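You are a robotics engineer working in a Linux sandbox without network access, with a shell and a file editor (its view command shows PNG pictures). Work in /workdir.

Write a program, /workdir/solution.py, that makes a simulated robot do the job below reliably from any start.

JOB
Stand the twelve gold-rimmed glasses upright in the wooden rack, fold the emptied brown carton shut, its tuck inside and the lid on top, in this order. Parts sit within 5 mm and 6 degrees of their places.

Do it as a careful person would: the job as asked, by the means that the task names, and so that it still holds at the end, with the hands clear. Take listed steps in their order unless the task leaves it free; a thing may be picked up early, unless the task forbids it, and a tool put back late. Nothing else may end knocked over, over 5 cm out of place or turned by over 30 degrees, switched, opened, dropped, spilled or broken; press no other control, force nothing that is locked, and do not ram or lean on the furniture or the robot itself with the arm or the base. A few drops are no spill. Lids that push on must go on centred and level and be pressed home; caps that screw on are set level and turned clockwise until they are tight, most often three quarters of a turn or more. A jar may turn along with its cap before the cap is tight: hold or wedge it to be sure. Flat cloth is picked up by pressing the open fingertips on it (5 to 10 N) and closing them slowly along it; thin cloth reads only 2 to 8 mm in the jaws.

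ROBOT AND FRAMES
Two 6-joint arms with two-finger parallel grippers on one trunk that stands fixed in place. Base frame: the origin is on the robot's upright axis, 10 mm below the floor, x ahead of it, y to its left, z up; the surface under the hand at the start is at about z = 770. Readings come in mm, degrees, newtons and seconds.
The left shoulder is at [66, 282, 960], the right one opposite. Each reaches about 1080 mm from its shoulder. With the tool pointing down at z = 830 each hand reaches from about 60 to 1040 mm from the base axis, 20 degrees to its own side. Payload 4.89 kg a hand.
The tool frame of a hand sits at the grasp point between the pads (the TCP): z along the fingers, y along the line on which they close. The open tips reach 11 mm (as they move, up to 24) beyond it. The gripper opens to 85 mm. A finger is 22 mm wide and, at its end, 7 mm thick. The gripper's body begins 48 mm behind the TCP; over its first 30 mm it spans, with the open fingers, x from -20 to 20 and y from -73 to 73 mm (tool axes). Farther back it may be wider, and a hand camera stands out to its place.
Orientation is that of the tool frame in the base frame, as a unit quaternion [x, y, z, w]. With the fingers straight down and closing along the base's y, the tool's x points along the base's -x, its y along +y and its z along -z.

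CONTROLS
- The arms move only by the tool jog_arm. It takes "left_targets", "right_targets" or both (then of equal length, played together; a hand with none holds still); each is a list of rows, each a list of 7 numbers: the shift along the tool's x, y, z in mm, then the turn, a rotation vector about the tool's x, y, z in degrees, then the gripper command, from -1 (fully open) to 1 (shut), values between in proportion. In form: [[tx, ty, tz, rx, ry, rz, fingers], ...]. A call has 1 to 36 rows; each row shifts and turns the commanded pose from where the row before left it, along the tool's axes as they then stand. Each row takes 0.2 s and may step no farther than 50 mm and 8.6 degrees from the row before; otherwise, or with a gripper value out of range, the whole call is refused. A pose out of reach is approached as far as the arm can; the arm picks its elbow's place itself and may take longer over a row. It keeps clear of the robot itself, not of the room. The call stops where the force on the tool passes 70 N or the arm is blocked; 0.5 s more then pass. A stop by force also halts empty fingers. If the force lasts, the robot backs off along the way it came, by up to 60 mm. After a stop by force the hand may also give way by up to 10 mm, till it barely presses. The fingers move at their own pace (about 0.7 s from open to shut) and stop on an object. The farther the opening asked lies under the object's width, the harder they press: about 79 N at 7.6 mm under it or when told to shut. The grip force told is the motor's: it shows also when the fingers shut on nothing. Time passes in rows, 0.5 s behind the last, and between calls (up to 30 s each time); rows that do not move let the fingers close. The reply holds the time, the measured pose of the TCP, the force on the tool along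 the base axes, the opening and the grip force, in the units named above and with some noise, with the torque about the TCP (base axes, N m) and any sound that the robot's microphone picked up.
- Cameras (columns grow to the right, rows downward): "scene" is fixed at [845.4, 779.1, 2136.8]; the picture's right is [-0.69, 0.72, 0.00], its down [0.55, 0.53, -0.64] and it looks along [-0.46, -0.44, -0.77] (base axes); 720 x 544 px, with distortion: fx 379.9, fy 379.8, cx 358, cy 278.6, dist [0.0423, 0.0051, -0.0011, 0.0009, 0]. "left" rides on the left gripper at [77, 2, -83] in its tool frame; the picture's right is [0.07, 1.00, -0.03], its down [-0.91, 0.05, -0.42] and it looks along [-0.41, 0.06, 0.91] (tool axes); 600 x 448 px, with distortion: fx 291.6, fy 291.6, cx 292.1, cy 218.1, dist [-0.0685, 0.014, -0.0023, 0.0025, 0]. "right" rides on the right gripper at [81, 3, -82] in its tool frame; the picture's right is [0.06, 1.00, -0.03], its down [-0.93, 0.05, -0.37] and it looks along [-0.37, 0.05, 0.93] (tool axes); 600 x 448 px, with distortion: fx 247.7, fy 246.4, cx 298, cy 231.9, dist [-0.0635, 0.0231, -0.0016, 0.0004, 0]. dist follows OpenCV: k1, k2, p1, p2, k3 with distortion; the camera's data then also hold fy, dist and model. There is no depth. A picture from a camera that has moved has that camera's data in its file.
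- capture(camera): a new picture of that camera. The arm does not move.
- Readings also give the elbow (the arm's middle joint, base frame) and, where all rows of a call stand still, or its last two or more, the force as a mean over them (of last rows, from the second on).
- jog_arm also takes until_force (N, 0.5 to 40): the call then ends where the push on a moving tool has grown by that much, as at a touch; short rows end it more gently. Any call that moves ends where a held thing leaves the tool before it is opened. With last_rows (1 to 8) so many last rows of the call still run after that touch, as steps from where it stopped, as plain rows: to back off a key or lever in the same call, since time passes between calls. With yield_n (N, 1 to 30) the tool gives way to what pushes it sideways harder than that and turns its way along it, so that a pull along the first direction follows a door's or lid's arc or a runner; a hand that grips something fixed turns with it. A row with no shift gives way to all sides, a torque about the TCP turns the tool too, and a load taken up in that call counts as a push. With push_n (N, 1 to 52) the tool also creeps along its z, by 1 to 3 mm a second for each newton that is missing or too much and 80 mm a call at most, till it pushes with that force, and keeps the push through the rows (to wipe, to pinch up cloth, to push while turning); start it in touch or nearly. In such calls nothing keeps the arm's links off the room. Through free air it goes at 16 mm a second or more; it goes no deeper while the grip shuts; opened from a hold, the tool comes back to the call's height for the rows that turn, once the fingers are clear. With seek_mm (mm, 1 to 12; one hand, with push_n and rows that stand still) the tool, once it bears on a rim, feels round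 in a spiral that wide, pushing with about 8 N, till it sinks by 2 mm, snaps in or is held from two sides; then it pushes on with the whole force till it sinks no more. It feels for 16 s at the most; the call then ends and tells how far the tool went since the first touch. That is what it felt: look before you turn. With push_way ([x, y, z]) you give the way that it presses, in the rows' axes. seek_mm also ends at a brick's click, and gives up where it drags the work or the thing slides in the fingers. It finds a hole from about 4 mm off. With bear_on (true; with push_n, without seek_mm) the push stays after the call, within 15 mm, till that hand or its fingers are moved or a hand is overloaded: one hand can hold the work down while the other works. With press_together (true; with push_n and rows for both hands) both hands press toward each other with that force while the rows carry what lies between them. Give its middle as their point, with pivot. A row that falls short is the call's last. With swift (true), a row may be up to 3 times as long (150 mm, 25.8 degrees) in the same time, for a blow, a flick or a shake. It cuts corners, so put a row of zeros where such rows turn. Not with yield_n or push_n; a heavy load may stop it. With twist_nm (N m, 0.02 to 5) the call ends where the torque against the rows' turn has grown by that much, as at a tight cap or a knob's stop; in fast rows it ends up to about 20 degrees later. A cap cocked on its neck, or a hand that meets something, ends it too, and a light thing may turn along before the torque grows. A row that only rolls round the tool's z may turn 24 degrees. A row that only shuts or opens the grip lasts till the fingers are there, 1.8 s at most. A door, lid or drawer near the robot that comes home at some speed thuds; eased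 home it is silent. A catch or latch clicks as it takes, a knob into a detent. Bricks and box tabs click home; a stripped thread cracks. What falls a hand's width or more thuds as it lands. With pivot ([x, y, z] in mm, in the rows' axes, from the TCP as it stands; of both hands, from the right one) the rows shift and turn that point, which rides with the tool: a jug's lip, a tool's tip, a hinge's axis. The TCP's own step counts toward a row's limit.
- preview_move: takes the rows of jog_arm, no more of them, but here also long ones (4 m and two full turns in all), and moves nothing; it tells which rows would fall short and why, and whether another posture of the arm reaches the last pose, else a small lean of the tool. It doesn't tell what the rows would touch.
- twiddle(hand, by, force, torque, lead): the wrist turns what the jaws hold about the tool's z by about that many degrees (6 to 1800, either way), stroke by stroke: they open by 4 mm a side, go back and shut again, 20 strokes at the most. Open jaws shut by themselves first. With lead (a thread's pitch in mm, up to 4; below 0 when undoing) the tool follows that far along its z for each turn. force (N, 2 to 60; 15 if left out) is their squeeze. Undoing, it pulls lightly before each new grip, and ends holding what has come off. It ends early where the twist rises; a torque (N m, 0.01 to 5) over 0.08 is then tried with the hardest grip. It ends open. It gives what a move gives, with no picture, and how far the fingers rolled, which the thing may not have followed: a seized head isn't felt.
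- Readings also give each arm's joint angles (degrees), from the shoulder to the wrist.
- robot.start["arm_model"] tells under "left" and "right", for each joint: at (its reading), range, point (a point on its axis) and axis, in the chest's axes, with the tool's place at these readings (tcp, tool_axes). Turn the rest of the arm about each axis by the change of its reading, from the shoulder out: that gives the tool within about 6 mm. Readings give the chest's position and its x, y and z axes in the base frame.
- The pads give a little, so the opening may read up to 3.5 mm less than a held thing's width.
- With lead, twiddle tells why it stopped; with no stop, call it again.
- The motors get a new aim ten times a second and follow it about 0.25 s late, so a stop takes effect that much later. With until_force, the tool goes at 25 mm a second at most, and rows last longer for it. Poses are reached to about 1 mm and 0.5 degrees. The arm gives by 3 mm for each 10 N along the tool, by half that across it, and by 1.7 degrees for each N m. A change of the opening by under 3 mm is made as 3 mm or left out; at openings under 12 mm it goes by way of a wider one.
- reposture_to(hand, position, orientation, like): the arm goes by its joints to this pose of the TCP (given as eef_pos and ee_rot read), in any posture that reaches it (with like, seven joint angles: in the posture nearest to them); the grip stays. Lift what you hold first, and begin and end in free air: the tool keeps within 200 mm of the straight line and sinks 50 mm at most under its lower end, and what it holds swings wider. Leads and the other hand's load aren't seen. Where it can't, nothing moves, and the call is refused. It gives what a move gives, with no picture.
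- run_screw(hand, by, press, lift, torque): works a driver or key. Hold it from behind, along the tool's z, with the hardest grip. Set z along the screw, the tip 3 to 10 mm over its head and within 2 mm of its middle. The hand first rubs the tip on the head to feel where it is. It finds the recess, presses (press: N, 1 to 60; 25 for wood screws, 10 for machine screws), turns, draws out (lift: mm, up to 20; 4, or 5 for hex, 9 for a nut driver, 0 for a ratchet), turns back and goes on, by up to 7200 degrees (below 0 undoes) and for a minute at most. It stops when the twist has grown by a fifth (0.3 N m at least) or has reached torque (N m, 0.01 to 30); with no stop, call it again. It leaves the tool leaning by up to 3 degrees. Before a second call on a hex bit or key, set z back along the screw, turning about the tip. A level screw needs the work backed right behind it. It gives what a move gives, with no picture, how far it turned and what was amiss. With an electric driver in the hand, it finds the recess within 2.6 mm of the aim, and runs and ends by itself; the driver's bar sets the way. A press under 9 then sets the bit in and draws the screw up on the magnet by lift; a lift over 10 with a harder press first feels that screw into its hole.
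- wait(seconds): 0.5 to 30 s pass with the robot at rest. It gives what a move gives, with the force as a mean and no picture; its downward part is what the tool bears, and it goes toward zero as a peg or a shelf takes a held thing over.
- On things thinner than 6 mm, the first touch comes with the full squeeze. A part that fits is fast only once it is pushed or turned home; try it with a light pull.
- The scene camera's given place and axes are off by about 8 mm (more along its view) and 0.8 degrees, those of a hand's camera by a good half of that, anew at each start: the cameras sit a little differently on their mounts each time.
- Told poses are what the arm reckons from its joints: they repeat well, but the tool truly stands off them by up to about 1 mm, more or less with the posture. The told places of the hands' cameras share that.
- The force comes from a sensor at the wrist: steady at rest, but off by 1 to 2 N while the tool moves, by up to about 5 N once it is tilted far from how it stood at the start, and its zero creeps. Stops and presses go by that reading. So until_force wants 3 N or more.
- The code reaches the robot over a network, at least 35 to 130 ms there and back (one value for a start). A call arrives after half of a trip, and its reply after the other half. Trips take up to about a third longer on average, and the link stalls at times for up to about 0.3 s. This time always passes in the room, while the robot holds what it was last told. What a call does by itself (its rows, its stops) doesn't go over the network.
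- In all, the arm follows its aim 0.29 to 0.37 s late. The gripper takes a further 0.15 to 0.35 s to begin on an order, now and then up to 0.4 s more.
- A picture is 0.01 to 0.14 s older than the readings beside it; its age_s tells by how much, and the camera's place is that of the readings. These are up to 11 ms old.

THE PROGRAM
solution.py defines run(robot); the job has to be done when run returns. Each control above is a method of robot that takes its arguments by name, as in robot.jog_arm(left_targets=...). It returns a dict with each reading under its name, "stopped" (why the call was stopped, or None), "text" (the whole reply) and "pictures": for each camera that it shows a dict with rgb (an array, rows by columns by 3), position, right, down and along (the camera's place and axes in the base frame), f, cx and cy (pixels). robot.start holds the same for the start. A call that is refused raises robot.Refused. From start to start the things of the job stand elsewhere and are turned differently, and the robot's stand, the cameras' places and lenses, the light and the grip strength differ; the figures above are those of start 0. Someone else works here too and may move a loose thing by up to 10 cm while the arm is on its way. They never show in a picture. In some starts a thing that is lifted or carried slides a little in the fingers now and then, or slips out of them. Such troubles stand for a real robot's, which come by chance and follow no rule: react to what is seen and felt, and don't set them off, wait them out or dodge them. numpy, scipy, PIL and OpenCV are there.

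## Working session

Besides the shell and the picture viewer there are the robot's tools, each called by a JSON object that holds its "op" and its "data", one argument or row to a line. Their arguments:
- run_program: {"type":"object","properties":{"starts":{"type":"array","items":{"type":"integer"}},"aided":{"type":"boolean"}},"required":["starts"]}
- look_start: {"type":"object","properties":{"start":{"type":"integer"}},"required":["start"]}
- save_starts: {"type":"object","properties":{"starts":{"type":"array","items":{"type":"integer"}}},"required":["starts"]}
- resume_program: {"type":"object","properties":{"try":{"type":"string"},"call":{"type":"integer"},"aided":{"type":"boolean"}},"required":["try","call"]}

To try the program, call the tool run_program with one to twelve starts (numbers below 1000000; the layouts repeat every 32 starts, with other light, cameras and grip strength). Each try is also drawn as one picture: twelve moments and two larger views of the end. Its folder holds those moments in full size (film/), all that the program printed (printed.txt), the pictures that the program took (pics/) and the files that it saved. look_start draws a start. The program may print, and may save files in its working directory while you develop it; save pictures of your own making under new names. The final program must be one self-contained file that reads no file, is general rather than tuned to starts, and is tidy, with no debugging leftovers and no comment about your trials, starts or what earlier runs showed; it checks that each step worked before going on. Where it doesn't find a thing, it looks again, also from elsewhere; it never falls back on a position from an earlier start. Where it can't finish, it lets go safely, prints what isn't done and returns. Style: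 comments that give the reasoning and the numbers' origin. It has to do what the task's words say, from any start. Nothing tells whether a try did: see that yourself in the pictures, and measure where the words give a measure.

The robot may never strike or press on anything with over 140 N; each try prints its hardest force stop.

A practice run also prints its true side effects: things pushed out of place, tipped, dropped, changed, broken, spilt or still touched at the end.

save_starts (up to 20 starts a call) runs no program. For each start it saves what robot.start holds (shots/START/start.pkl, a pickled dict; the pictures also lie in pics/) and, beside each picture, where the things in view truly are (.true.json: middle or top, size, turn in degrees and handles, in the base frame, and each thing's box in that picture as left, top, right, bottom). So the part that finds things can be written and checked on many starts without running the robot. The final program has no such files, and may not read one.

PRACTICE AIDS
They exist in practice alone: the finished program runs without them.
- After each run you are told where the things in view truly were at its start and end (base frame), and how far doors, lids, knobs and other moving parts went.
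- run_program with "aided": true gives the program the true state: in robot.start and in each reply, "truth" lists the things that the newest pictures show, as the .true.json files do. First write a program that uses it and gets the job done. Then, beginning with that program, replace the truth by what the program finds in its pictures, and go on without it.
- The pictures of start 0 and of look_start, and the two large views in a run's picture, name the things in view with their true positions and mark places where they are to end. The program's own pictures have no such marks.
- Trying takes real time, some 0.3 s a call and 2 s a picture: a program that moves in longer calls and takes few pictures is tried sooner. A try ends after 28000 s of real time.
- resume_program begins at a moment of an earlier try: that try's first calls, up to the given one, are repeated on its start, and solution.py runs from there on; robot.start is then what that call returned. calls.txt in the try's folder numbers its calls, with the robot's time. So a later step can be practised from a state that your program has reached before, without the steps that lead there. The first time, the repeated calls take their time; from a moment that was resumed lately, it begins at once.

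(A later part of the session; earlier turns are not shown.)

```bash
cd /workdir && cat src/f_glasses.py
```

```text
# --------------------------------------------------------------------------------- the glasses

STANDING = 0.72  # A glass can be taken from inside up to a tilt of 44 degrees; this is its cosine.
# Three rounds of views from all sides, as the left tool's twist and lean: up to 45 degrees off plumb.
LOOKS = (((90, -15), (0, -10), (-90, -15), (-150, -5)), ((-120, 0), (-45, -25), (45, -25), (120, 0)),
         ((70, 0), (20, 20), (-20, -25), (-70, 0)))


class Glasses:
    """Knows where each glass is, and moves them between carton, rack and table.

    A glass is struck off these lists when work on it begins, so after any trouble it is looked for anew.
    """

    def __init__(self, scene):
        self.scene, self.left, self.right = scene, scene.left, scene.right
        self.rack, self.carton, self.size = scene.rack, scene.carton, scene.size
        self.height = GLASS_HEIGHT * self.size
        self.upright, self.upturned = [], []  # Seats in the carton.
        self.racked = set()  # Seats in the rack.
        self.loose = []  # Rim and axis of those that are anywhere else.

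    def seated(self, seat):
        """Where the rim of a glass is that stands in a pocket."""
        return self.rack.at(pocket(seat) + (GLASS_HEIGHT - POCKET_DEPTH) * Z)

    def clear(self):
        """The height of a hand whose glass passes 16 mm over those in the rack."""
        return self.seated(SEATS[0])[2] + self.height + 16

    def sort(self):
        """Tells upright glasses from upturned ones: only theirs is a rim level with the dividers."""
        views = [self.scene.locate(self.left, self.carton, rz(self.carton.yaw + twist) @ ry(lean) @ DOWN)
                 for twist, lean in ((40, 8), (0, 0), (-40, 8))]
        for seat in SEATS:
            plain = np.mean([find_rim(view, self.carton.at(cell(seat)), self.size, 3)[2] for view in views])
            (self.upright if plain > 0.8 else self.upturned).append(seat)  # A rim that shows whole scores 1.

    def shares(self, for_left):
        """The free pockets for the left hand (so many nearest to it) and for the right, farthest first."""
        def farthest(hand, seats):
            return sorted(seats, key=lambda seat: hand.spare(self.seated(seat)))

        free = farthest(self.left, set(SEATS) - self.racked)
        split = len(free) - for_left
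        return free[split:], farthest(self.right, free[:split])

    def take_from_inside(self, hand, view, rim, axis=Z):
        """Lifts an upright glass clear of its neighbours by spreading the fingers 30 mm inside it."""
        rim, _, plain = find_rim(view, rim, self.size, 12, axis)
        if plain < PLAIN:
            raise Trouble("a glass is not where it was")
        tool = turn(np.degrees(np.cross(Z, axis))) @ hand.tool
        hand.to(rim + 29 * axis, tool).arrive().to(rim + 28 * axis, tool)
        if hand.feel(-34 * axis, step=5):
            raise Trouble("the fingers did not get into a glass")
        hand.grip(GLASS_RIM * self.size - 28)  # The fingers' backs meet the wall 4 mm short of this.
        hand.load = Load(hand, rim, axis, 0)
        if not hand.holds():
            raise Trouble("the fingers found no glass")
        hand.by((self.height + 22) * Z, step=12)

    def stand_in_rack(self, hand, tool):
        """Lowers the held glass into a free pocket; tool is an orientation in which it hangs upright."""
        lefts, rights = self.shares(len(self.upright) + (hand is self.left))
        seat = (lefts if hand is self.left else rights)[0]
        tool = turn(np.degrees(np.cross(tool @ hand.load.axis, Z))) @ tool
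        hold = tool @ hand.load.point
        hand.rise(self.clear() - hold[2], step=20)
        self.scene.approach(hand, self.rack, lambda: (at_height(self.seated(seat), self.clear()) - hold, tool))
        home = self.seated(seat) - hold
        if hand.to(at_height(home, hand.place[2]), tool).feel(home + 17 * Z - hand.place, force=6, step=5):
            raise Trouble("a glass met something over its pocket")
        hand.settle()
        # A foot has 3 mm of play in its pocket, so tries 4 mm apart can't pass it by.
        for shift in np.vstack([np.zeros(3), 4 * around(6)]):
            if not hand.to(at_height(home + shift, hand.place[2]), tool).feel(home + shift - 10 * Z - hand.place):
                raise Trouble("no glass met the pocket's floor")
            if hand.place[2] < home[2] + 5:
                break
            hand.by(12 * Z)
        else:
            raise Trouble("a glass did not go into its pocket")
        hand.release()
        view = hand.by(45 * Z, step=15).by(40 * Z).look()
        self.scene.follow(view, self.rack)
        if not self.stands(view, seat):
            raise Trouble("a glass does not stand in its pocket")
        self.racked.add(seat)

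    def stands(self, view, seat):
        """Whether a rim shows over a pocket; one whose foot rode on the edge would be 12 mm off."""
        rim, _, plain = find_rim(view, self.seated(seat), self.size, 8)
        return plain > PLAIN and apart(rim, self.seated(seat)) < 6

    def put_down(self, hand):
        """Sets the held glass on the free table, upright, upturned or lying as is nearest to the hold."""
        load = hand.load
        spot = next(spot for spot in self.scene.yard() if all(apart(spot, rim) > 65 for rim, _ in self.loose))
        tool = leaning(self.scene.home.yaw - 90, (load.slant() + 45) % 90 - 45)
        hold = tool @ load.point
        hand.over(spot - hold, self.clear() - hold[2], tool, step=25).to(spot - hold + (self.height + 15) * Z, step=20)
        if not hand.feel(-(self.height + 25) * Z, step=4):
            raise Trouble("no glass met the table")
        hand.release()
        rim = hand.place + hold
        hand.by(45 * Z, step=15).rise(self.clear())
        return rim, tool @ load.axis

    def rack_upright(self):
        seat = self.upright.pop()
        hand, tool = self.left, rz(self.carton.yaw) @ DOWN
        hand.rise(self.clear() - 10)
        view = self.scene.approach(hand, self.carton, lambda: (self.carton.at(cell(seat)) + 70 * Z, tool, 3))
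        self.take_from_inside(hand, view, self.carton.at(cell(seat)))
        self.stand_in_rack(hand, tool)

    def make_room(self, seat):
        """Shifts an upturned glass to where the fingers fit round it; returns its top there, in the carton's axes.

        In its cell only the corners are free, and only for the fingertips' own corners. That weak
        hold takes it to the middle of a double cell, or else out onto the open front wall.
        """
        hand, carton, width = self.left, self.carton, GLASS_FOOT * self.size

        def above(local, height):
            tool = leaning(carton.yaw - 44, 45)
            return carton.at(local) + height * Z - tool @ [-11, 0, tip(width)], tool

        start = cell(seat)
        hand.rise(self.clear() - 10).to(*above(start, 60), width + 4)
        self.scene.approach(hand, carton, lambda: above(start, 35))
        depth = 11 * self.size + 4
        hand.to(*above(start, 3)).by(-8 * Z, step=4).fingers(width + 0.3).to(*above(start, -depth), step=3.1)
        # A small wiggle lets the fingers slide off the dividers' edges, on which they bear with some 10 N.
        for shift in (X, -2 * X, X + Y, -2 * Y, Y):
            hand.by(1.5 * rz(carton.yaw - 44) @ shift)
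        if hand.go(until_force=30) or abs(hand.grip(width - 6) / self.size - 38) > 1.4:  # The pads give by 1 mm.
            hand.fingers(width + 5).go()
            raise Trouble("the fingertips missed an upturned glass")
        hand.load = Load(hand, carton.at(start) - self.height * Z, -Z, width + 5)
        if seat[0] < 2 and (1 - seat[0], seat[1]) not in self.upturned + self.upright:
            end, lift = cell((0.5, seat[1])), 3
        else:
            end, lift = np.array([-120, -CELL_WIDTH / 2, CARTON_TOP]), self.height + 11
        hand.to(hand.measured()[0] + lift * Z, step=12).pause().by(carton.at(end) - carton.at(start), step=12).pause()
        if hand.feel((1 - lift) * Z, force=12, step=5) and hand.place[2] > above(end, 5 - depth)[0][2] + 8:
            raise Trouble("something lies before the carton")
        hand.release()
        hand.by(15 * Z)
        return end

    def take_by_foot(self, top, axis=-Z):
        """Lifts a free upturned glass with the left hand, by the upper 22 mm."""
        hand, heading, width = self.left, self.carton.yaw - 85, GLASS_FOOT * self.size
        tool = turn(np.degrees(np.cross(-Z, axis))) @ leaning(heading, 30)
        place = top - tool @ [-11, 0, tip(width)] - 5 * rz(heading) @ X
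        if hand.to(place - 10 * axis, tool, width + 14).feel(32 * axis, force=12, step=5):
            raise Trouble("the fingers did not get round an upturned glass")
        hand.grip(width - 5)
        hand.load = Load(hand, top + self.height * axis, axis, width + 14)
        if not hand.holds():
            raise Trouble("the fingers missed an upturned glass")
        hand.by((self.height + 20) * Z, step=15)

    def hand_over(self):
        """Passes a glass, lying nearly level, from the left hand at its foot to the right at its rim.

        This is done over the free table. The glass points 5 degrees up and the right hand 25 down,
        which keeps both wrists well above the table.
        """
        left, right = self.left, self.right
        front = min(self.scene.yard()[0][0] + 45, self.carton.corners()[:, 0].min())
        meeting = np.array([max(front - 80, 440), -12, self.scene.table + 105])  # Open fingers span 73 mm a side.
        left.over(meeting + 50 * Y, max(left.place[2], self.clear() - 10))
        for lean in (-60, -95):
            tool = leaning(90, min(left.load.slant() + lean, 0))
            left.to(meeting - tool @ left.load.point, tool)
        left.arrive()
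        rim, axis = left.place + left.tool @ left.load.point, left.tool @ left.load.axis
        tool = leaning(90, 65)
        view = right.to(rim - 60 * tool[:, 2], tool, 60).look()
        seen, seen_axis, plain = find_rim(view, rim, self.size, 14, axis, held=True)
        # It can only have slid square to the jaws' line, x. Across the line of sight one view is good to 4 mm.
        if plain > PLAIN and abs((seen - rim) @ unit(np.cross(X, rim - view.frame()[0]))) > 6:
            rim, axis = np.r_[rim[0], seen[1:]], seen_axis
        width = GLASS_RIM * self.size
        right.to(rim - 45 * tool[:, 2], tool).to(rim - 5 * tool[:, 2], step=15).grip(width - 8)
        right.load = Load(right, rim, axis, width + 8)
        right.load.point[1] = right.load.axis[1] = 0  # The jaws centre it.
        if not right.holds():
            raise Trouble("the right hand missed the glass")
        left.release()
        left.by(-50 * left.tool[:, 2]).to(*left.rest).go()
        right.to(meeting + [0, -20, 60], rz(-90) @ ry(-20) @ DOWN)

    def turn_into_rack(self):
        self.hand_over()
        # Turned 45 degrees to the rack, the fingers open between the neighbouring glasses.
        self.stand_in_rack(self.right, rz(self.rack.yaw + 45) @ ry(-20) @ DOWN)
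        self.right.park().go()

    def rack_upturned(self):
        self.take_by_foot(self.carton.at(self.make_room(self.upturned.pop(0))))
        self.turn_into_rack()

    @staticmethod
    def astride(hand, axis):
        """Fingers down and across a lying glass, with the camera toward its foot if the wrist rolls so far."""
        tool = rz(np.degrees(np.arctan2(axis[1], axis[0]))) @ DOWN
        return tool if -160 < hand.sense * angles(tool)[2] < 120 else tool @ rz(180)

    def way_clear(self, middle, on_end):
        """The shift that leaves the open fingers room between a glass and the carton's dividers."""
        u, v, w = self.carton.local(middle)
        beyond = CARTON_HALF[0] + 45
        if w > CARTON_TOP - 20 or abs(v) > CARTON_HALF[1] + 40 or abs(u) > beyond:
            end = u
        elif abs(v) < CARTON_HALF[1] and u > 26:
            end = beyond
        else:
            end = -26 if on_end and self.carton.covers(middle) else -beyond
        return self.carton.at([end, v, w]) - middle

    def drag(self, middle, heading, shift):
        """Slides a glass along, under half-open fingers that bear on it with 5 N."""
        hand, tool = self.left, self.astride(self.left, heading)
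        if not hand.over(middle, self.clear(), tool, 18).to(middle + 70 * Z, step=20).feel(-38 * Z):
            raise Trouble("the fingers did not meet a glass")
        hand.pause(3).by(shift, step=4).go(push_n=5)
        hand.settle().by(40 * Z, step=15)

    def take_by_side(self, hand, rim, axis):
        """Lifts a lying glass from above, 16 mm from its foot."""
        tool, free = self.astride(hand, axis), GLASS_RIM * self.size + 16
        place = rim - (self.height - 16) * axis + 9 * Z  # The tips end 6 mm over its ground.
        hand.over(place, max(self.clear(), place[2] + 75), tool, free).to(place + 75 * Z, step=20)
        if hand.feel(-75 * Z, step=4) and hand.by(2 * Z).place[2] > place[2] + 8:
            raise Trouble("the fingers did not get round a lying glass")
        hand.grip(GLASS_FOOT * self.size - 5)
        hand.load = Load(hand, rim, axis, free)
        hand.load.point[1] = hand.load.axis[1] = 0  # The jaws centre it.
        if not hand.holds():
            raise Trouble("the fingers missed a lying glass")
        hand.rise(self.clear(), step=15)

    def rack_loose(self):
        rim, axis = self.loose.pop()
        if axis[2] > STANDING:
            hand = self.right if self.right.spare(rim + 90 * Z) > 0 else self.left
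            tool = rz(self.rack.yaw) @ DOWN
            view = hand.over(rim, max(self.clear(), rim[2] + 70), tool, 3).to(rim + 70 * Z).look()
            self.take_from_inside(hand, view, rim, axis)
            self.stand_in_rack(hand, tool)
            hand.park().go()
            return
        middle, on_end = rim - self.height / 2 * axis, axis[2] < -0.95
        shift = self.way_clear(middle, on_end)
        if np.linalg.norm(shift) > 10:
            self.drag(middle, shift if on_end else axis, shift)
            self.look_for_one(self.left, middle + shift)
            return
        if on_end:
            self.left.over(rim, max(self.clear(), rim[2] + self.height + 50), leaning(self.carton.yaw - 85, 30))
            self.take_by_foot(rim - self.height * axis, axis)
        else:
            hand = self.left if self.left.spare(middle + 130 * Z) > 15 else self.right
            self.take_by_side(hand, rim, axis)
            if hand is self.right or hand.load.slant() < 0:  # The camera would be in the right hand's way.
                self.look_for_one(hand, self.put_down(hand)[0])
                hand.park().go()
                return
        self.turn_into_rack()

    def missing(self):
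        return len(SEATS) - len(self.upright) - len(self.upturned) - len(self.racked) - len(self.loose)

    def poses(self):
        """Middle and axis of all the glasses on the lists."""
        known = self.loose + [(self.seated(seat), Z) for seat in self.racked]
        known += [(self.carton.at(cell(seat)), Z) for seat in self.upright]
        known += [(self.carton.at(cell(seat)) - self.height * Z, -Z) for seat in self.upturned]
        return np.array([np.r_[rim - self.height / 2 * axis, axis] for rim, axis in known])

    def look_for_one(self, hand, area):
        """Puts a glass on the lists if one shows within 14 cm of a point, and fresh views of it agree."""
        steps = np.arange(-140, 141, 5)
        table = (at_height(area, self.scene.table) + steps[:, None, None] * X + steps[:, None] * Y).reshape(-1, 3)
        # It may also lie on the rack or on the carton, or have sunk some way between the dividers.
        grounds = np.vstack([table] + [table[thing.covers(table)] * [1, 1, 0] + thing.at((thing.top - sunk) * Z) * Z
                                       for thing, sunk in ((self.rack, 3), (self.carton, 3), (self.carton, 15))])
        views, guesses, target = [], [], at_height(area, self.scene.table + 30)
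        for looks, like in zip(LOOKS, (np.inf, LIKE, 0.75 * LIKE)):
            hand.rise(self.clear() + 70, gap=0)
            aim = np.maximum(target, [470, -np.inf, 0])  # From any nearer the elbow would be folded up.
            views += [hand.look_at(aim, 310, rz(hand.sense * twist) @ ry(lean) @ DOWN) for twist, lean in looks]
            pose, score = find_glass(views, grounds, self.poses(), self.size, guesses)
            middle, axis = pose[:3], pose[3:]
            if apart(middle, target) < 10 and score > like:
                break
            guesses, target = guesses + [pose], at_height(middle, target[2])
        else:
            return False
        axis = np.sign(axis[2]) * Z if abs(axis[2]) > 0.99 else axis
        seat = min(SEATS, key=lambda seat: apart(self.carton.at(cell(seat)), middle))
        if abs(axis[2]) == 1 and np.linalg.norm(self.carton.at(cell(seat)) - middle - self.height / 2 * Z) < 8:
            (self.upright if axis[2] > 0 else self.upturned).insert(0, seat)
        else:
            self.loose.append((middle + self.height / 2 * axis, axis))
        return True

    def count_racked(self):
        views = [self.scene.locate(self.right, self.rack, rz(self.rack.yaw + twist) @ DOWN) for twist in (-30, 30)]
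        self.racked = {seat for seat in SEATS if any(self.stands(view, seat) for view in views)}
        self.right.park().go()
```

```bash
cd /workdir && cat src/h_job.py
```

```text
# ------------------------------------------------------------------------------------- the job

MIDDLE = [(1, 1), (1, 2)]  # The wall between these pockets is the rack's only handle.


class Job:
    """The steps in their order. Each takes up from the state that is known, so it can follow a recovery."""

    def __init__(self, link):
        self.link, self.left, self.right = link, link.left, link.right
        self.scene = Scene(link)
        self.glasses = self.folder = self.fold_before = None
        self.shut = False  # Folded, and held so by the left hand or the rack.
        self.holding_lid = self.weighted = False

    def find(self):
        scene = self.scene
        scene.survey()
        glasses = Glasses(scene)
        glasses.sort()
        shares = tuple(zip((self.left, self.right), glasses.shares(len(glasses.upright))))
        shift = self.nearer(lambda shift: all(hand.spare(at_height(glasses.seated(seat), glasses.clear()) + shift) > 0
                                              for hand, seats in shares for seat in seats))
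        scene.home = Rack(scene.rack.place + shift, scene.rack.yaw, scene.size)
        # Folding needs room: the right wrist from the jug behind the rack, the left hand behind the
        # lid, where only the place that the lid has left is sure to be free.
        self.fold_before = min(scene.rack.place[0] - 40, scene.carton.place[0] - 130)
        self.glasses, self.folder = glasses, Folder(scene)

    def nearer(self, enough):
        """The shortest shift toward the robot, along the carton's side, that is enough."""
        for distance in range(0, 330, 10):
            shift = distance * rz(self.scene.carton.yaw) @ -X
            if enough(shift):
                break
        return shift

    def beside_rack(self, limit):
        """The shift sideways, up to a limit, that leaves 20 mm between the carton's track and the rack."""
        carton = self.scene.carton
        room = -(carton.local(self.scene.rack.corners())[:, 1].max() + CARTON_HALF[1]) * carton.size
        return np.clip(20 - room, -limit, limit) * rz(carton.yaw) @ Y

    def take_rack(self):
        """Grips the rack with the right hand; glasses in its middle pockets wait on the table meanwhile."""
        scene, glasses, hand, rack = self.scene, self.glasses, self.right, self.scene.rack
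        hand.rise(glasses.clear())
        for seat in sorted(glasses.racked & set(MIDDLE)):
            view = scene.approach(hand, rack, lambda: (glasses.seated(seat) + 75 * Z, rz(rack.yaw) @ DOWN, 3))
            glasses.racked.remove(seat)
            glasses.take_from_inside(hand, view, glasses.seated(seat))
            glasses.loose.append(glasses.put_down(hand))
        gap = 44 * rack.size
        scene.approach(hand, rack, lambda: (rack.at(140 * Z), rz(rack.yaw) @ DOWN, gap))
        hand.to(rack.at(RACK_TOP * Z) + (tip(gap) + 70) * Z, rz(rack.yaw) @ DOWN)
        if not hand.feel(-65 * Z, step=10):
            hand.feel(-22 * Z, step=2)
        if abs(hand.place[2] - tip(gap) - rack.at((RACK_TOP - POCKET_DEPTH) * Z)[2]) > 4:
            raise Trouble("the fingers did not get into the rack's pockets")
        if abs(hand.by(2 * Z).grip(0) - 23.6 * rack.size) > 4:  # The wall's width at the pads' edges.
            hand.grip(gap)
            raise Trouble("the fingers missed the rack")
        hand.load = Load(hand, rack.place, Z, gap, "rack")

    def set_rack(self, goal):
        """Lowers the held rack to a place, until some 12 N show that it rests there, and lets go."""
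        hand, rack = self.right, self.scene.rack
        tool = rz(goal.yaw) @ DOWN
        place = goal.place - tool @ hand.load.point
        hand.to(at_height(place, hand.place[2]), tool, step=10, swing=4).arrive()
        if not hand.feel(place - 10 * Z - hand.place, force=12, step=2) or abs(hand.place[2] - place[2]) > 4:
            raise Trouble("the rack did not come to rest")
        hand.release()
        hand.rise(goal.place[2] + 140, step=15).go()
        rack.place, rack.yaw = goal.place.copy(), goal.yaw

    def bring_in_reach(self):
        scene, glasses = self.scene, self.glasses

        def carton_shift():
            return self.nearer(lambda shift: all(
                self.left.spare(scene.carton.at(cell(seat)) + (glasses.height + 16) * Z + shift) > 0
                for seat in glasses.upright + glasses.upturned))

        if carton_shift().any():
            self.folder.pinch()
            self.folder.pull(carton_shift() - 10 * X + self.beside_rack(40))
            self.left.to(*self.folder.pinching(0)).release()
            scene.locate(self.left, scene.carton, DOWN)
        if scene.moved(scene.rack, scene.home) > 9 and not self.weighted:
            self.left.park().go()
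            self.take_rack()
            self.right.by(8 * Z, step=2)
            self.set_rack(scene.home)
            self.right.park().go()

    def unpack(self):
        glasses = self.glasses
        while len(glasses.racked) < len(SEATS):
            if glasses.missing():
                raise Trouble("a glass was not found")
            if glasses.loose:
                glasses.rack_loose()
                continue
            self.bring_in_reach()
            if glasses.upright:
                glasses.rack_upright()
            else:
                glasses.rack_upturned()

    def rack_on_lid(self):
        """The rack as it is to stand: across the carton, 10 mm beside the left hand's fingers."""
        carton = self.scene.carton
        place = carton.at([-20, LID_HOLD - RACK_HALF[0] - 20 / carton.size, LID_TOP])
        return Rack(place, carton.yaw + 90, carton.size)

    def fold(self):
        carton, folder = self.scene.carton, self.folder

        def enough(shift):
            shift = shift + self.beside_rack(120)
            poses = ((self.right, self.rack_on_lid().at([0, -31, 150]), DOWN),
                     (self.left, *folder.pinching(RAISED)), (self.left, *folder.behind_lid(WIDE_OPEN)))
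            return carton.place[0] + shift[0] < self.fold_before and all(
                hand.spare(place + shift, tool) > (0 if hand is self.right else 30) for hand, place, tool in poses)

        folder.pinch()
        # The right hand only gets under a front that doesn't point left, so the pull also turns it.
        carton.yaw = max(carton.yaw, 0)
        folder.pull(self.nearer(enough) + self.beside_rack(120))
        folder.raise_front()
        folder.fold_flap()
        folder.fold_lid()
        self.shut = self.holding_lid = True

    def weigh_down(self):
        """Stands the rack on the lid. It turns 80 mm nearer, clear of the jug, and comes in from the side."""
        hand, carton, goal = self.right, self.scene.carton, self.rack_on_lid()
        self.take_rack()
        hand.by(12 * Z, step=3).rise(goal.place[2] + hand.load.point[2] + 22, step=8)
        hand.by(80 * rz(carton.yaw) @ -X, step=10).to(hand.place, rz(goal.yaw) @ DOWN, swing=4)
        hand.to(carton.at(carton.local(hand.place) * [1, 0, 1] + carton.local(goal.place) * Y), step=10)
        self.set_rack(goal)
        self.weighted = True

    def leave_lid(self):
        way = rz(self.scene.carton.yaw)
        self.holding_lid = False
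        self.left.by(way @ [0, 10, 20], step=4).by(way @ [0, 70, 40]).park().go()

    def work(self):
        if not self.glasses:
            self.find()
        glasses = self.glasses
        if not self.shut:
            self.unpack()
            self.fold()
        if not self.weighted:
            self.weigh_down()
        if self.holding_lid:
            while glasses.loose and glasses.loose[-1][1][2] > STANDING:
                glasses.rack_loose()
            self.leave_lid()
        self.unpack()
        glasses.count_racked()
        if glasses.missing():
            raise Trouble("not all glasses stand in the rack")
        self.shut = self.folder.stays_shut()

    def free(self, hand):
        """Puts down what a hand holds and takes it out of the way."""
        hand.rows = []
        hand.settle()
        if hand.holds() and hand.load.name == "glass":
            self.glasses.put_down(hand)
        elif hand.holds() and hand.load.name == "rack":
            hand.by(8 * Z, step=2)
            self.set_rack(self.scene.home)
        else:
            if hand.load:
                hand.release()
            with contextlib.suppress(OutOfReach):
                hand.by(-40 * hand.tool[:, 2], step=10).go()
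        hand.park().go()

    def free_hands(self):
        """Frees both hands, an empty one first; one that holds the lid stays."""
        hands = [self.right] if self.holding_lid else [self.right, self.left]
        hemmed_in = []
        for hand in sorted(hands, key=lambda hand: (hand.holds(), hand is not self.link.moved_last)):
            try:
                self.free(hand)
            except Trouble:
                hemmed_in.append(hand)
        for hand in hemmed_in:  # The other arm has made way by now.
            self.free(hand)

    def recover(self):
        """Frees the hands and finds out anew where everything is, beginning where a glass was last."""
        scene, glasses = self.scene, self.glasses
        last = self.link.moved_last.measured()[0]
        self.free_hands()
        if not glasses:
            return
        glasses.loose = []
        glasses.count_racked()
        if not self.shut:
            scene.locate(self.left, scene.carton, DOWN)
            self.left.park().go()
        for area in (last, scene.yard()[0], scene.carton.at(-40 * X), scene.home.at(-60 * Y), scene.carton.at(-260 * X)):
            hand = self.left if area[1] > 0 and not self.holding_lid else self.right
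            if glasses.missing() > 0:
                while glasses.look_for_one(hand, area) and glasses.missing() > 0:
                    pass
                hand.park().go()
        if glasses.missing():
            raise Trouble("a glass was not found")

    def undone(self):
        """What is left of the job, in words."""
        left = len(SEATS) - (len(self.glasses.racked) if self.glasses else 0)
        parts = [f"{left} of the glasses are not in the rack"] if left else []
        return parts if self.shut and self.weighted else parts + ["the carton is not shut"]

    def give_up(self):
        if self.holding_lid:
            with contextlib.suppress(Trouble):
                self.free(self.right)
            with contextlib.suppress(Trouble):
                self.leave_lid()
        with contextlib.suppress(Trouble):
            self.free_hands()


def run(robot):
    """Does the job; after a trouble it takes stock and goes on, unless it is the fourth at the same stage."""
    job = Job(Link(robot))
    stages = []
    while True:
        try:
            if stages:
                job.recover()
            job.work()
            break
        except Trouble as trouble:
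            print("Trouble:", trouble)
            stages.append(job.undone())
            if stages.count(stages[-1]) == 4:
                job.give_up()
                break
    print("Not done: " + "; ".join(job.undone()) if job.undone() else "Done.")
```

```bash
cd /workdir && cat src/d_hands.py src/e_scene.py
```

```text
# -------------------------------------------------------------------------------------- moving

# The corners of the shut fingertips, in the tool's axes.
FINGERTIPS = np.array([[i * x, j * y, z] for x, y, z in ((11, 6.5, 24), (7.5, 13.5, 18))
                       for i in (-1, 1) for j in (-1, 1)])


def angles(tool):
    """An orientation as its lean from straight down (about x and y) and its twist.

    Moves that are straight in these angles never wind the wrist past its half turn.
    """
    axis = np.cross(-Z, tool[:, 2])
    sine = np.linalg.norm(axis)
    lean = axis / max(sine, 1e-9) * np.degrees(np.arctan2(sine, -tool[2, 2]))
    twist = turn(-lean) @ tool @ DOWN.T
    return np.array([lean[0], lean[1], np.degrees(np.arctan2(twist[1, 0], twist[0, 0]))])


def oriented(lean_x, lean_y, twist):
    return turn([lean_x, lean_y, 0]) @ rz(twist) @ DOWN


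def leaning(heading, lean):
    """Fingers that point down and toward a heading, with the camera on their upper side."""
    return rz(heading + 180) @ ry(lean) @ DOWN


class Load:
    """What a hand holds: a point and an axis of it in the tool's axes, and the opening that frees it.

    For a glass these are the rim's middle and the way from foot to rim.
    """

    def __init__(self, hand, point, axis, free, name="glass"):
        place, tool = hand.measured()
        self.point, self.axis, self.free, self.name = (point - place) @ tool, axis @ tool, free, name

    def slant(self):
        """The lean of the tool at which the axis points straight down."""
        return np.degrees(np.arctan2(-self.axis[0], self.axis[2]))


class Link:
    """The robot with its latest readings and its two hands."""

    def __init__(self, robot):
        self.robot, self.reply = robot, dict(robot.start)
        self.left = Hand(self, "left", [500, 300, TABLE + 230], DOWN)
        self.right = Hand(self, "right", [420, -320, TABLE + 230], rz(-90) @ DOWN)
        self.moved_last = self.left

    def call(self, control, **arguments):
        try:
            self.reply.update(getattr(self.robot, control)(**arguments))
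        except self.robot.Refused as refusal:
            raise Trouble(f"a move was refused: {refusal}") from refusal
        return self.reply


class Hand:
    """Gathers moves to poses in the base frame as rows, and plays them in as few calls as it can."""

    def __init__(self, link, side, *rest):
        self.link, self.side, self.rest = link, side, rest
        self.sense = 1 if side == "left" else -1  # The arms mirror each other, and so do their twists.
        self.rows, self.mount, self.load = [], np.zeros(6), None
        self.gap = float(self.read("finger_gap"))
        self.settle()
        start = link.reply
        picture = start["pictures"][side]
        self.eye = (picture["position"] - self.place) @ self.tool
        self.lens = self.tool.T @ np.column_stack([picture[k] for k in ("right", "down", "along")])
        self.shoulder = np.add(start["chest position"], start["arm_model"][side]["point"][0])

    def read(self, name):
        return np.array(self.link.reply[f"{self.side}_{name}"], float)

    def measured(self):
        return self.read("eef_pos"), Rotation.from_quat(self.read("ee_rot")).as_matrix()

    def settle(self):
        """Plans on from the measured pose, which takes the arm's error out of short moves."""
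        self.place, self.tool = self.measured()
        return self

    def spare(self, place, tool=DOWN):
        """By how much the arm is short of being stretched at a pose, less 12 mm to be safe.

        By the arm model, upper arm and forearm make 817 mm. The wrist lies 255 mm behind the TCP,
        133 mm beside their plane and 100 mm from their end, square to the tool.
        """
        wrist = place - 255 * tool[:, 2] - self.shoulder
        out = np.sqrt(wrist[:2] @ wrist[:2] - 133**2)
        offset = 100 * unit([-tool[2, 2], tool[:2, 2] @ unit(wrist[:2])])
        return 817 - np.linalg.norm([out, wrist[2]] - offset) - 12

    def to(self, place, tool=None, gap=None, step=45, swing=8):
        """Adds a straight move, in rows of at most step mm and swing degrees."""
        self.gap = self.gap if gap is None else gap
        first, last = angles(self.tool), angles(self.tool if tool is None else tool)
        shift = place - self.place
        for count in itertools.count(max(1, int(np.ceil(np.linalg.norm(shift) / step)))):
            tools = [oriented(*a) for a in np.linspace(first, last, count + 1)]
            turns = Rotation.from_matrix([a.T @ b for a, b in zip(tools, tools[1:])]).as_rotvec(degrees=True)
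            if np.linalg.norm(turns, axis=1).max() <= swing:
                break
        fingers = np.clip(1 - self.gap / 42.5, -1, 1)
        self.rows += [np.r_[shift @ a / count, b, fingers].tolist() for a, b in zip(tools, turns)]
        self.place, self.tool = self.place + shift, tools[-1]
        return self

    def by(self, shift, **how):
        return self.to(self.place + shift, **how)

    def rise(self, height, **how):
        return self.by(max(height - self.place[2], 0) * Z, **how)

    def over(self, place, height, tool=None, gap=None, step=45):
        """Adds a move up to a height, and on that level to above a place."""
        return self.rise(height, step=step).to(at_height(place, height), tool, gap, step)

    def pause(self, rows=1):
        for _ in range(rows):
            self.to(self.place)
        return self

    def fingers(self, gap):
        return self.to(self.place, gap=gap)

    def park(self):
        return self.rise(TABLE + 170).to(*self.rest)

    def go(self, **options):
        """Plays the gathered rows. Returns whether a touch that was asked for ended them."""
        rows, self.rows, self.link.moved_last = self.rows, [], self
        for first in range(0, len(rows), 36):
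            part = rows[first:first + 36]
            reply = self.link.call("jog_arm", **{f"{self.side}_targets": part}, **options)
            why = reply["stopped"] or ("a pose was out of reach" if "out of reach" in reply["text"] else "")
            if why:
                row = re.search(r"row (\d+)", why)
                self.gap = 42.5 * (1 - part[min(int(row[1]), len(part)) - 1 if row else -1][6])
                self.link.left.settle()  # A stop resets what both hands were told.
                self.link.right.settle()
                if "as much as was asked" in why:
                    return True
                raise Trouble(why) if reply["stopped"] else OutOfReach(why)
        return False

    def arrive(self):
        self.go()
        return self.settle()

    def feel(self, shift, force=4, step=3):
        """Moves slowly until something is touched; returns whether it was."""
        self.go()
        return self.by(shift, step=step).go(until_force=force)

    def grip(self, gap):
        """Drives the fingers toward an opening; returns the one at which they stop."""
        self.fingers(gap).go()
        return float(self.read("finger_gap"))

    def holds(self):
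        """Whether a load keeps the fingers short of the opening that they were told."""
        return self.load is not None and (self.read("finger_gap") - self.gap) * np.sign(self.load.free - self.gap) > 1

    def release(self):
        self.grip(self.load.free)
        self.load = None

    def bear_down(self, force):
        """Presses straight down, and goes on doing so until this hand is next moved."""
        self.go()
        self.pause(6).go(push_n=force, push_way=(-Z @ self.tool).tolist(), bear_on=True)

    def lowest(self):
        """The measured height of the shut fingertips."""
        place, tool = self.measured()
        return place[2] + np.min(FINGERTIPS @ tool[2])

    def look(self):
        """Ends the gathered moves, in free air, and takes a picture once the hand is still."""
        if self.rows:
            self.pause().go()
        picture = self.link.call("capture", camera=self.side)["pictures"][self.side]
        self.settle()
        return View(picture, self.mount, self.place, self.tool, float(self.read("finger_gap")))

    def look_at(self, target, distance, tool):
        """Shows a point in the upper part of a picture, clear of the fingers, as nearly as the arm can."""
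        place = target - tool @ (self.eye + distance * self.lens @ unit([0, -0.22, 1]))
        inward = unit(at_height(self.shoulder - place, 0))
        with contextlib.suppress(OutOfReach):
            self.to(place + max(20 - self.spare(place, tool), 0) * inward, tool).pause().go()
        return self.look()
# ------------------------------------------------------------------- keeping track of the things


class Scene:
    """Where rack and carton stand."""

    def __init__(self, link):
        self.left, self.right = link.left, link.right
        self.rack = self.carton = self.size = self.table = None
        self.home = None  # Where the rack is to stand while it is filled.

    def survey(self):
        """Finds rack and carton, their size and the table's height, and sets the cameras right."""
        for _ in range(3):
            views = self.discover()
            # Twists far apart tell a mount's error from a thing's place; the leans give the height.
            for hand, target, poses in (
                    (self.left, (self.rack.place + self.carton.place) / 2, ((0, -5), (90, 15), (-70, 5), (-150, 30))),
                    (self.right, self.rack.place, ((-90, 15), (0, -10), (70, 5), (150, 30)))):
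                views += [hand.look_at(target + 35 * Z, 290, rz(twist) @ ry(lean) @ DOWN) for twist, lean in poses]
                hand.park().go()
            sightings = []
            for view, thing in itertools.product(views, (self.rack, self.carton)):
                if view.sees(thing.edges()[0]).mean() > 0.5:
                    sizes = thing.size * np.linspace(0.96, 1.04, 5)
                    found = search(view, type(thing), thing.place, 200, [thing.yaw], sizes)
                    if refine(view, found, free_size=True) > 0.5 and apart(found.place, thing.place) < 30:
                        sightings.append((view, thing, match(view, found, 1.5)))
            mounts = self.left.mount, self.right.mount
            if all(sum(view.mount is mount for view, _, _ in sightings) >= 4 for mount in mounts):
                error = adjust(sightings, self.rack, self.carton, mounts)
                if error < 0.4 and all(agreement(view, thing) > 0.4 for view, thing, _ in sightings):
                    self.size, self.table = self.rack.size, self.rack.place[2]
                    return
            for mount in mounts:  # The views disagree, as when a thing was moved meanwhile.
                mount[:] = 0
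        raise Trouble("the views of rack and carton do not agree")

    def discover(self):
        """Looks over the table from 46 cm until both things are found; returns the views."""
        views, found = [], {}
        for hand, spot in ((self.left, (730, 100)), (self.right, (700, -100)), (self.left, (620, 280)),
                           (self.right, (600, -280)), (self.left, (830, 150)), (self.right, (830, 0))):
            other = self.right if hand is self.left else self.left
            other.park().go()
            middle = np.array([*spot, TABLE], float)
            views.append(hand.look_at(middle, 460, DOWN))
            for kind in {Rack, Carton} - set(found):
                thing = search(views[-1], kind, middle, 400, np.arange(-50, 51, 2), np.arange(0.88, 1.13, 0.03))
                if refine(views[-1], thing, free_size=True) > 0.55 and views[-1].sees(thing.edges()[0]).mean() > 0.7:
                    found[kind] = thing
            if len(found) == 2 and len(views) >= 2:
                self.rack, self.carton = found[Rack], found[Carton]
                self.right.park().go()
                return views
        raise Trouble("rack and carton were not both found")

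    @staticmethod
    def sight(view, thing, swing):
        """A thing as it now shows within 15 cm and swing degrees of where it was, or None."""
        found = search(view, type(thing), thing.place, 300, thing.yaw + np.arange(-swing, swing + 1, 2), [thing.size])
        return found if refine(view, found) > 0.4 and view.sees(found.edges()[0]).mean() > 0.4 else None

    @staticmethod
    def moved(a, b):
        return np.linalg.norm(a.corners() - b.corners(), axis=1).max()

    def follow(self, view, thing, limit=np.inf):
        """Takes a thing's place from a view, if it shows within a limit of the old; returns whether it did."""
        found = self.sight(view, thing, 10)
        if not found or self.moved(found, thing) > limit:
            return False
        thing.place, thing.yaw = found.place, found.yaw
        return True

    def yard(self):
        """Spots on the free table, 45 mm before the rack's right half and 70 mm apart."""
        racks = [rack for rack in (self.home, self.rack) if rack.place[2] == self.table]
        nearest = min(racks, key=lambda rack: rack.place[0])
        return nearest.at([[-RACK_HALF[0] - 45, -30 - 70 * k / self.size, 0] for k in range(3)])

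    def locate(self, hand, thing, tool=None):
        """Finds a thing again from well above it, if need be from further places; returns the view."""
        tool = hand.tool if tool is None else tool
        hand.rise(thing.place[2] + 170)
        for x, y, distance in ((0, 0, 320), (-60, 0, 400), (0, 90, 400), (0, -90, 400), (80, 0, 400)):
            view = hand.look_at(thing.place + [x, y, 20], distance, tool)
            found = self.sight(view, thing, 44)
            if found:
                thing.place, thing.yaw = found.place, found.yaw
                return view
        raise Trouble(f"the {thing.name} was not found again")

    def approach(self, hand, thing, pose):
        """Goes to a pose that depends on a thing, and follows if that was moved; returns the view from there."""
        for _ in range(4):
            view = hand.to(*pose()).look()
            if self.follow(view, thing, 6):
                return view
            before = copy.deepcopy(thing)
            self.locate(hand, thing)
            if self.moved(before, thing) < 3:  # It was only hidden from close by.
                return hand.to(*pose()).look()
        raise Trouble(f"the {thing.name} does not stay put")
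```

```bash
cd /workdir && cat src/g_carton.py src/z_debug.py; cat ed.py tl.sh tr.sh
```

```text
# ---------------------------------------------------------------------------------- the carton

FRONT_CREASE, BACK_CREASE = np.array([-CARTON_HALF[0], 0, 2]), np.array([CARTON_HALF[0], 0, 2])
RAISED = 35  # The front is let go at this angle, where its spring is too weak to tip the carton.
WIDE_OPEN = 173  # At this angle of the lid the fingertips behind it are 3 mm over the table.
LID_HOLD = 75  # The v at which the left hand holds the lid: far left, to leave room for the rack.


def ray(angle):
    """A direction square to the creases, in the carton's axes: 0 is toward the robot, 90 up."""
    return ry(angle) @ -X


class Folder:
    """Pulls and folds the carton."""

    def __init__(self, scene):
        self.scene, self.left, self.right = scene, scene.left, scene.right
        self.carton, self.size = scene.carton, scene.size

    def touching(self, tool, local, outward):
        """The pose in which the shut fingertips touch a point of a face; tool is in the carton's axes."""
        middle = tip(0) * tool[:, 2]
        foremost = np.min((FINGERTIPS @ tool.T - middle) @ outward)
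        yaw = rz(self.carton.yaw)
        return self.carton.at(local) - yaw @ (middle + foremost * outward), yaw @ tool

    def pinching(self, angle, stretch=0):
        """The pose that holds the tuck's left tab square to wall and flap, these raised by an angle."""
        crease = self.carton.at(FRONT_CREASE + (FRONT_WALL + FLAP + stretch) * ray(angle) + 1.5 * CELL_WIDTH * Y)
        tool = rz(self.carton.yaw) @ ry(angle + 1) @ rz(-90) @ DOWN
        return crease - (tip(0) + 7) * tool[:, 2], tool

    def pinch(self):
        """Takes hold of the tuck with the left hand, which also bends it square."""
        hand, carton = self.left, self.carton
        hand.rise(self.scene.table + 170)
        self.scene.approach(hand, carton, lambda: (carton.at([-130, 50, 190]), self.pinching(0)[1], 40))
        place, tool = self.pinching(0)
        hand.to(place + 30 * Z, tool).arrive().to(place + 25 * Z, tool).to(place, step=12)
        hand.load = Load(hand, place, Z, 14, "tuck")
        if not 0.7 < hand.grip(0) < 4:  # The squeezed card reads 1.5 mm.
            raise Trouble("the fingers missed the tuck")

    def pull(self, shift):
        self.carton.place = self.carton.place + shift
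        self.left.to(*self.pinching(3), step=10, swing=2).pause(2).go()

    def press(self, hand, height, part):
        """Bears on a part that should then lie at a height; under 15 N the fingers give by some 2 mm."""
        hand.bear_down(15)
        if abs(hand.lowest() + 2 - self.carton.at(height * Z)[2]) > 5:
            raise Trouble(f"the {part} does not lie flat")

    def pin(self, hand, tool, viewpoint, v):
        """Holds the carton down where two dividers cross; empty, it tips sooner than its creases bend."""
        if not self.scene.follow(hand.to(*self.touching(tool, viewpoint, Z), 0).look(), self.carton, 15):
            raise Trouble("the carton did not stay in place")
        hand.to(*self.touching(tool, [26, v, CARTON_TOP + 30], Z)).by(-27 * self.size * Z, step=15)
        self.press(hand, CARTON_TOP, "carton")

    def propping(self, angle, clear=2):
        """The right fingertips under the front, raised by an angle; they flatten with it.

        They begin 19 mm from the flap's end and slide to 13 mm past its crease, so the wall rises first.
        """
        along = np.interp(angle, (RAISED, 75, 90, 180), (34, 10, 10, 29))
        sideways = np.interp(angle, (120, 180), (30, 38))  # At 30 the wrist passes between trunk and left arm.
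        forward = np.interp(angle, (RAISED, 75, 120, 180), (46, 30, 30, 15))
        outward = ray(angle - 90)
        local = FRONT_CREASE + FRONT_WALL * ray(min(angle, 90)) + along * ray(angle) + clear * outward - 25 * Y
        return self.touching(oriented(sideways, -forward, -15), local, outward)

    def raise_front(self):
        """Lifts the front by the pinched tuck until the right hand can prop it from below."""
        left, right = self.left, self.right
        self.pin(right, oriented(35, 0, 0), [10, -60, 180], -CELL_WIDTH)
        # Drawn taut: with 1 mm of slack wall and flap would sag by 15 degrees, and bend the tuck by half that.
        for angle, stretch in np.linspace((4, 1), (RAISED, 4), 9):
            left.to(*self.pinching(angle, stretch))
        left.go()
        place, tool = self.propping(RAISED, 13)  # A touch would bend the tuck while that is pinched.
        before = place + 50 * rz(self.carton.yaw) @ ray(RAISED)
        right.over(before, self.carton.at(155 * Z)[2], tool).arrive().to(before, tool).to(place, tool, step=15).go()
        left.release()
        left.by(-35 * left.tool[:, 2], step=12).go()

    def fold_flap(self):
        right = self.right
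        self.pin(self.left, rz(-90) @ DOWN, [0, 50, 180], 0)
        for angle in np.linspace(RAISED, 180, 108):
            right.to(*self.propping(angle))
        self.press(right, FLAP_TOP, "flap")

    def behind_lid(self, angle):
        """The left fingertips behind the lid, near its end, when it is raised by an angle.

        The open back stands anywhere from half up to flat. This path starts behind the flat one,
        stands the lid up, and then folds the wall with it, so it gathers the back wherever it is.
        """
        wall = min(angle, 90)
        # A low lid's edge would jam under the fingers' sloping backs, so they meet it with their flat sides.
        tool = oriented(np.interp(angle, (20, 70), (-25, 0)), 0, np.interp(angle, (30, 80), (-90, -155)))
        length, below = (np.interp(angle, (100, 130), ends) for ends in ((LID, LID - 2), (27, 14)))
        local = BACK_CREASE + BACK_WALL * ray(90 + wall) + length * ray(angle) - below * ray(wall) + LID_HOLD * Y
        return self.touching(tool, local, ray(wall + 90))

    def fold_lid(self):
        left, carton = self.left, self.carton
        clear = carton.at(200 * Z)[2] + 30
        place, tool = self.behind_lid(WIDE_OPEN)
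        back = rz(carton.yaw) @ X
        left.rise(clear).arrive().over(place - 40 * back, clear, tool).to(place + 10 * back + 100 * Z, step=25)
        if left.feel(-100 * Z, force=6, step=5):
            raise Trouble("something is in the way behind the lid")
        for angle in np.linspace(WIDE_OPEN, 2, 108):
            left.to(*self.behind_lid(angle))
        self.press(left, LID_TOP, "lid")
        self.right.by(40 * Z, step=10)
        for twist in (0, 25, -25):
            tool = rz(carton.yaw) @ oriented(25, 0, twist)
            view = self.right.look_at(carton.at([0, -20, LID_TOP]), 290, tool)
            found = self.scene.sight(view, ShutCarton(carton.place, carton.yaw, carton.size), 6)
            if found and agreement(view, found, found.front, reach=5) > 0.5:
                carton.place, carton.yaw = found.place, found.yaw
                return
        raise Trouble("the flap did not stay under the lid")

    def stays_shut(self):
        """Whether the front's top edge still shows in its place, on the strip that the rack leaves free."""
        shut = ShutCarton(self.carton.place, self.carton.yaw, self.size)
        strip = shut.front & (shut.points[:, 1] > LID_HOLD - 20)
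        views = [self.left.look_at(shut.at([-60, LID_HOLD, LID_TOP]), 260, rz(shut.yaw) @ oriented(-15, 0, twist))
                 for twist in (0, -25)]
        self.left.park().go()
        return any(agreement(view, shut, strip, reach=5) > 0.5 for view in views)
# ---- development only
import pickle, sys, traceback, time as _time
np.set_printoptions(precision=1, suppress=True, linewidth=250)
_LOG = open('log.txt', 'w')
def log(*a): print(*a, file=_LOG, flush=True)
_N = {'call': 0, 'pic': 0, 'truth': {}, 'job': None}
def _where():
    return '<'.join(f'{f.name}' for f in traceback.extract_stack()[::-1] if f.name[0] not in '_<' and f.filename == _where.__code__.co_filename and f.name not in ('run', 'go'))[:60]
_call0 = Link.call
def _call(self, control, **kw):
    r = _call0(self, control, **kw); _N['call'] += 1
    h = kw.get('camera') or ('left' if 'left_targets' in kw else 'right')
    if control == 'capture':
        _N['truth'] = r.get('truth', []); _N['pic'] += 1; hand = getattr(self, h, None); sc = _N['job'].scene
        pic = dict(r['pictures'][h]); pic['rgb'] = cv2.imencode('.png', pic['rgb'])[1]
        pickle.dump({'pic': pic, 'truth': r.get('truth', []), 'last': {k: v for k, v in r.items() if k not in ('pictures', 'truth')}, 'mount': hand and hand.mount.copy(),
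                     'known': _N['job'].glasses and _N['job'].glasses.poses(), 'things': [t and (t.place.copy(), t.yaw, t.size) for t in (sc.rack, sc.carton)]}, open(f"cap{_N['pic']:03d}_{h}.pkl", 'wb'))
        log(f"c{_N['call']} CAP {_N['pic']} {h} {_where()}", ' '.join((f"{t['name'].split()[-2][0]}{t['name'].split()[-1]}={t['now']}" if 'now' in t else f"C{t['centre']}{t['yaw']}/{t['tilt']}".replace('.0','').replace(' ','')) for t in r.get('truth', []) if t['name'].startswith('brown')))
    elif control == 'jog_arm':
        hand = getattr(self, h)
        log(f"c{_N['call']}  {h[0]} t{r['t']:.0f} {_where()}", hand.read('eef_pos'), 'e', hand.read('eef_pos') - hand.place, 'F', hand.read('force'), 'gap', r[h + '_finger_gap'], (r['stopped'] or '')[:90], r.pop('heard', ''), 'REACH' if 'out of reach' in r['text'] else '')
    return r
Link.call = _call
def _show(x):
    if isinstance(x, Thing): return f'{x.name}{x.place} {x.yaw:.1f} {x.size:.3f}'
    if isinstance(x, Hand): return x.side
    if isinstance(x, (float, np.floating)): return f'{x:.2f}'
    if isinstance(x, (tuple, list)) and len(x) < 13: return '(' + ' '.join(map(_show, x)) + ')'
    return str(x) if isinstance(x, (np.ndarray, int, bool, np.bool_, type(None))) and np.size(x) < 13 else '.'
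def _spy(f, name, out):
    def _w(*a, **k):
        r = f(*a, **k); log('    ' + name, out(r, *a, **k)); return r
    return _w
refine = _spy(refine, 'fit', lambda r, v, t, **k: f'{_show(t)} q{r:.2f} seen{v.sees(t.edges()[0]).mean():.2f}')
adjust = _spy(adjust, 'adjust', lambda r, s, a, b, m: f'{r:.2f} n{len(s)} {_show(a)} {_show(b)} {m} {[round(agreement(v, t), 2) for v, t, _ in s]}'.replace('np.float64', ''))
find_rim = _spy(find_rim, 'rim', lambda r, v, c, s, sp, axis=Z, **k: f'{_where()[:24]} at {c} off {r[0] - c} tilt {np.degrees(r[1] - axis)} q{r[2]:.2f}')
find_glass = _spy(find_glass, 'glass', lambda r, v, *a: f"n{len(v)} {r[0][:3]} {r[0][3:] * 100} q{r[1]:.2f} true " + str(min(((round(np.linalg.norm(t['centre'] - r[0][:3])), t['tilt']) for t in _N['truth'] if 'shot' in t['name']), default=0)))
Hand.lowest = _spy(Hand.lowest, 'lowest', lambda r, h: f"{(r - _N['job'].scene.table) / _N['job'].scene.size:.1f}")
_init0 = Job.__init__
def _init(self, link): _N['job'] = self; _init0(self, link)
Job.__init__ = _init
def _plain(o): return {k: v for k, v in vars(o).items() if not isinstance(v, (Hand, Link, Scene, Thing, Glasses, Folder, Load))}
def _state():
    j = _N['job']; s = j.scene
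    return {n: _plain(o) for n, o in dict(job=j, scene=s, left=j.left, right=j.right, rack=s.rack, carton=s.carton, home=s.home, glasses=j.glasses, folder=j.folder).items()}
def _mark(cls, name):
    f = getattr(cls, name)
    def _w(self, *a, **k):
        log(f"== {name} {_show(a)} after call {_N['call']}")
        pickle.dump(_state(), open(f"state{_N['call']:04d}.pkl", 'wb'))
        try: return f(self, *a, **k)
        except Trouble as t: log('!! TROUBLE', name, repr(t)); raise
    setattr(cls, name, _w)
for _c, _ns in ((Job, 'fold weigh_down take_rack recover'), (Glasses, 'rack_upright rack_upturned rack_loose'), (Folder, 'raise_front fold_flap fold_lid')):
    for _n in _ns.split(): _mark(_c, _n)
def watch():
    g0 = Hand.go
    def go(s, **k):
        had = bool(s.rows); r = g0(s, **k)
        if had and watch.on: s.link.call("capture", camera="right"); s.link.call("capture", camera="left")
        return r
    Hand.go = go; watch.on = True
def _restore(robot, state, call):
    start = dict(robot.start); start['pictures'] = {h: robot.capture(camera=h)['pictures'][h] for h in ('left', 'right')}
    start['arm_model'] = {'left': {'point': [[60, 420, 0]]}, 'right': {'point': [[60, -420, 0]]}}; start.setdefault('chest position', [0, 0, 960])
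    class _R:
        def __getattr__(s, n): return start if n == 'start' else getattr(robot, n)
    j = Job(Link(_R())); s = j.scene; s.rack = Rack(Z, 0, 1); s.home = Rack(Z, 0, 1); vars(s.home).update(copy.deepcopy(state.get('home', state['rack']))); s.carton = Carton(Z, 0, 1); _N['call'] = call + 2
    for n, o in dict(job=j, scene=s, left=j.left, right=j.right, rack=s.rack, carton=s.carton).items(): vars(o).update(state[n])
    j.glasses, j.folder = Glasses(s), Folder(s); vars(j.glasses).update(state['glasses']); vars(j.folder).update(state['folder'])
    j.left.rows = []; j.right.rows = []; j.left.settle(); j.right.settle()
    return j
def sub(f,*pairs):
    import glob
    p=glob.glob(f'/workdir/src/{f}_*.py')[0]; s=open(p).read()
    for a,b in zip(pairs[::2],pairs[1::2]):
        assert a in s,(f,a[:70]); s=s.replace(a,b)
    open(p,'w').write(s)
# usage: tl.sh run pattern [width]: log from the last match of pattern on
f=runs/$1/log.txt; n=$(grep -n "$2" $f | tail -1 | cut -d: -f1); tail -n +$n $f | sed -E 's/  */ /g; s/\[ /[/g; s/ \]/]/g; s/([a-z_]+<[a-z_]+)<[a-z_<]*/\1/; s/stopped in row/row/; s/\((left|right) hand\): the force on the tool chan.*/touch/; s/ tilt \[-?0. -?0. -?0.\]//' | grep -v "TROUBLE \(unpack\|fold \|weigh\)" | cut -c1-${3:-150}
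# usage: tr.sh run pattern before after [width]: log round the first match
f=runs/$1/log.txt; n=$(grep -n "$2" $f | head -1 | cut -d: -f1); a=$((n-$3)); [ $a -lt 1 ] && a=1
sed -n "$a,$((n+$4))p" $f | grep -v "rim stands<count" | sed -E 's/  */ /g; s/\[ /[/g; s/ \]/]/g; s/([a-z_]+<[a-z_]+)<[a-z_<]*/\1/; s/stopped in row/row/; s/\((left|right) hand\): the force on the tool chan.*/touch/; s/ tilt \[-?0. -?0. -?0.\]//' | grep -v "TROUBLE \(unpack\|fold \|weigh\)" | cut -c1-${5:-150}
```

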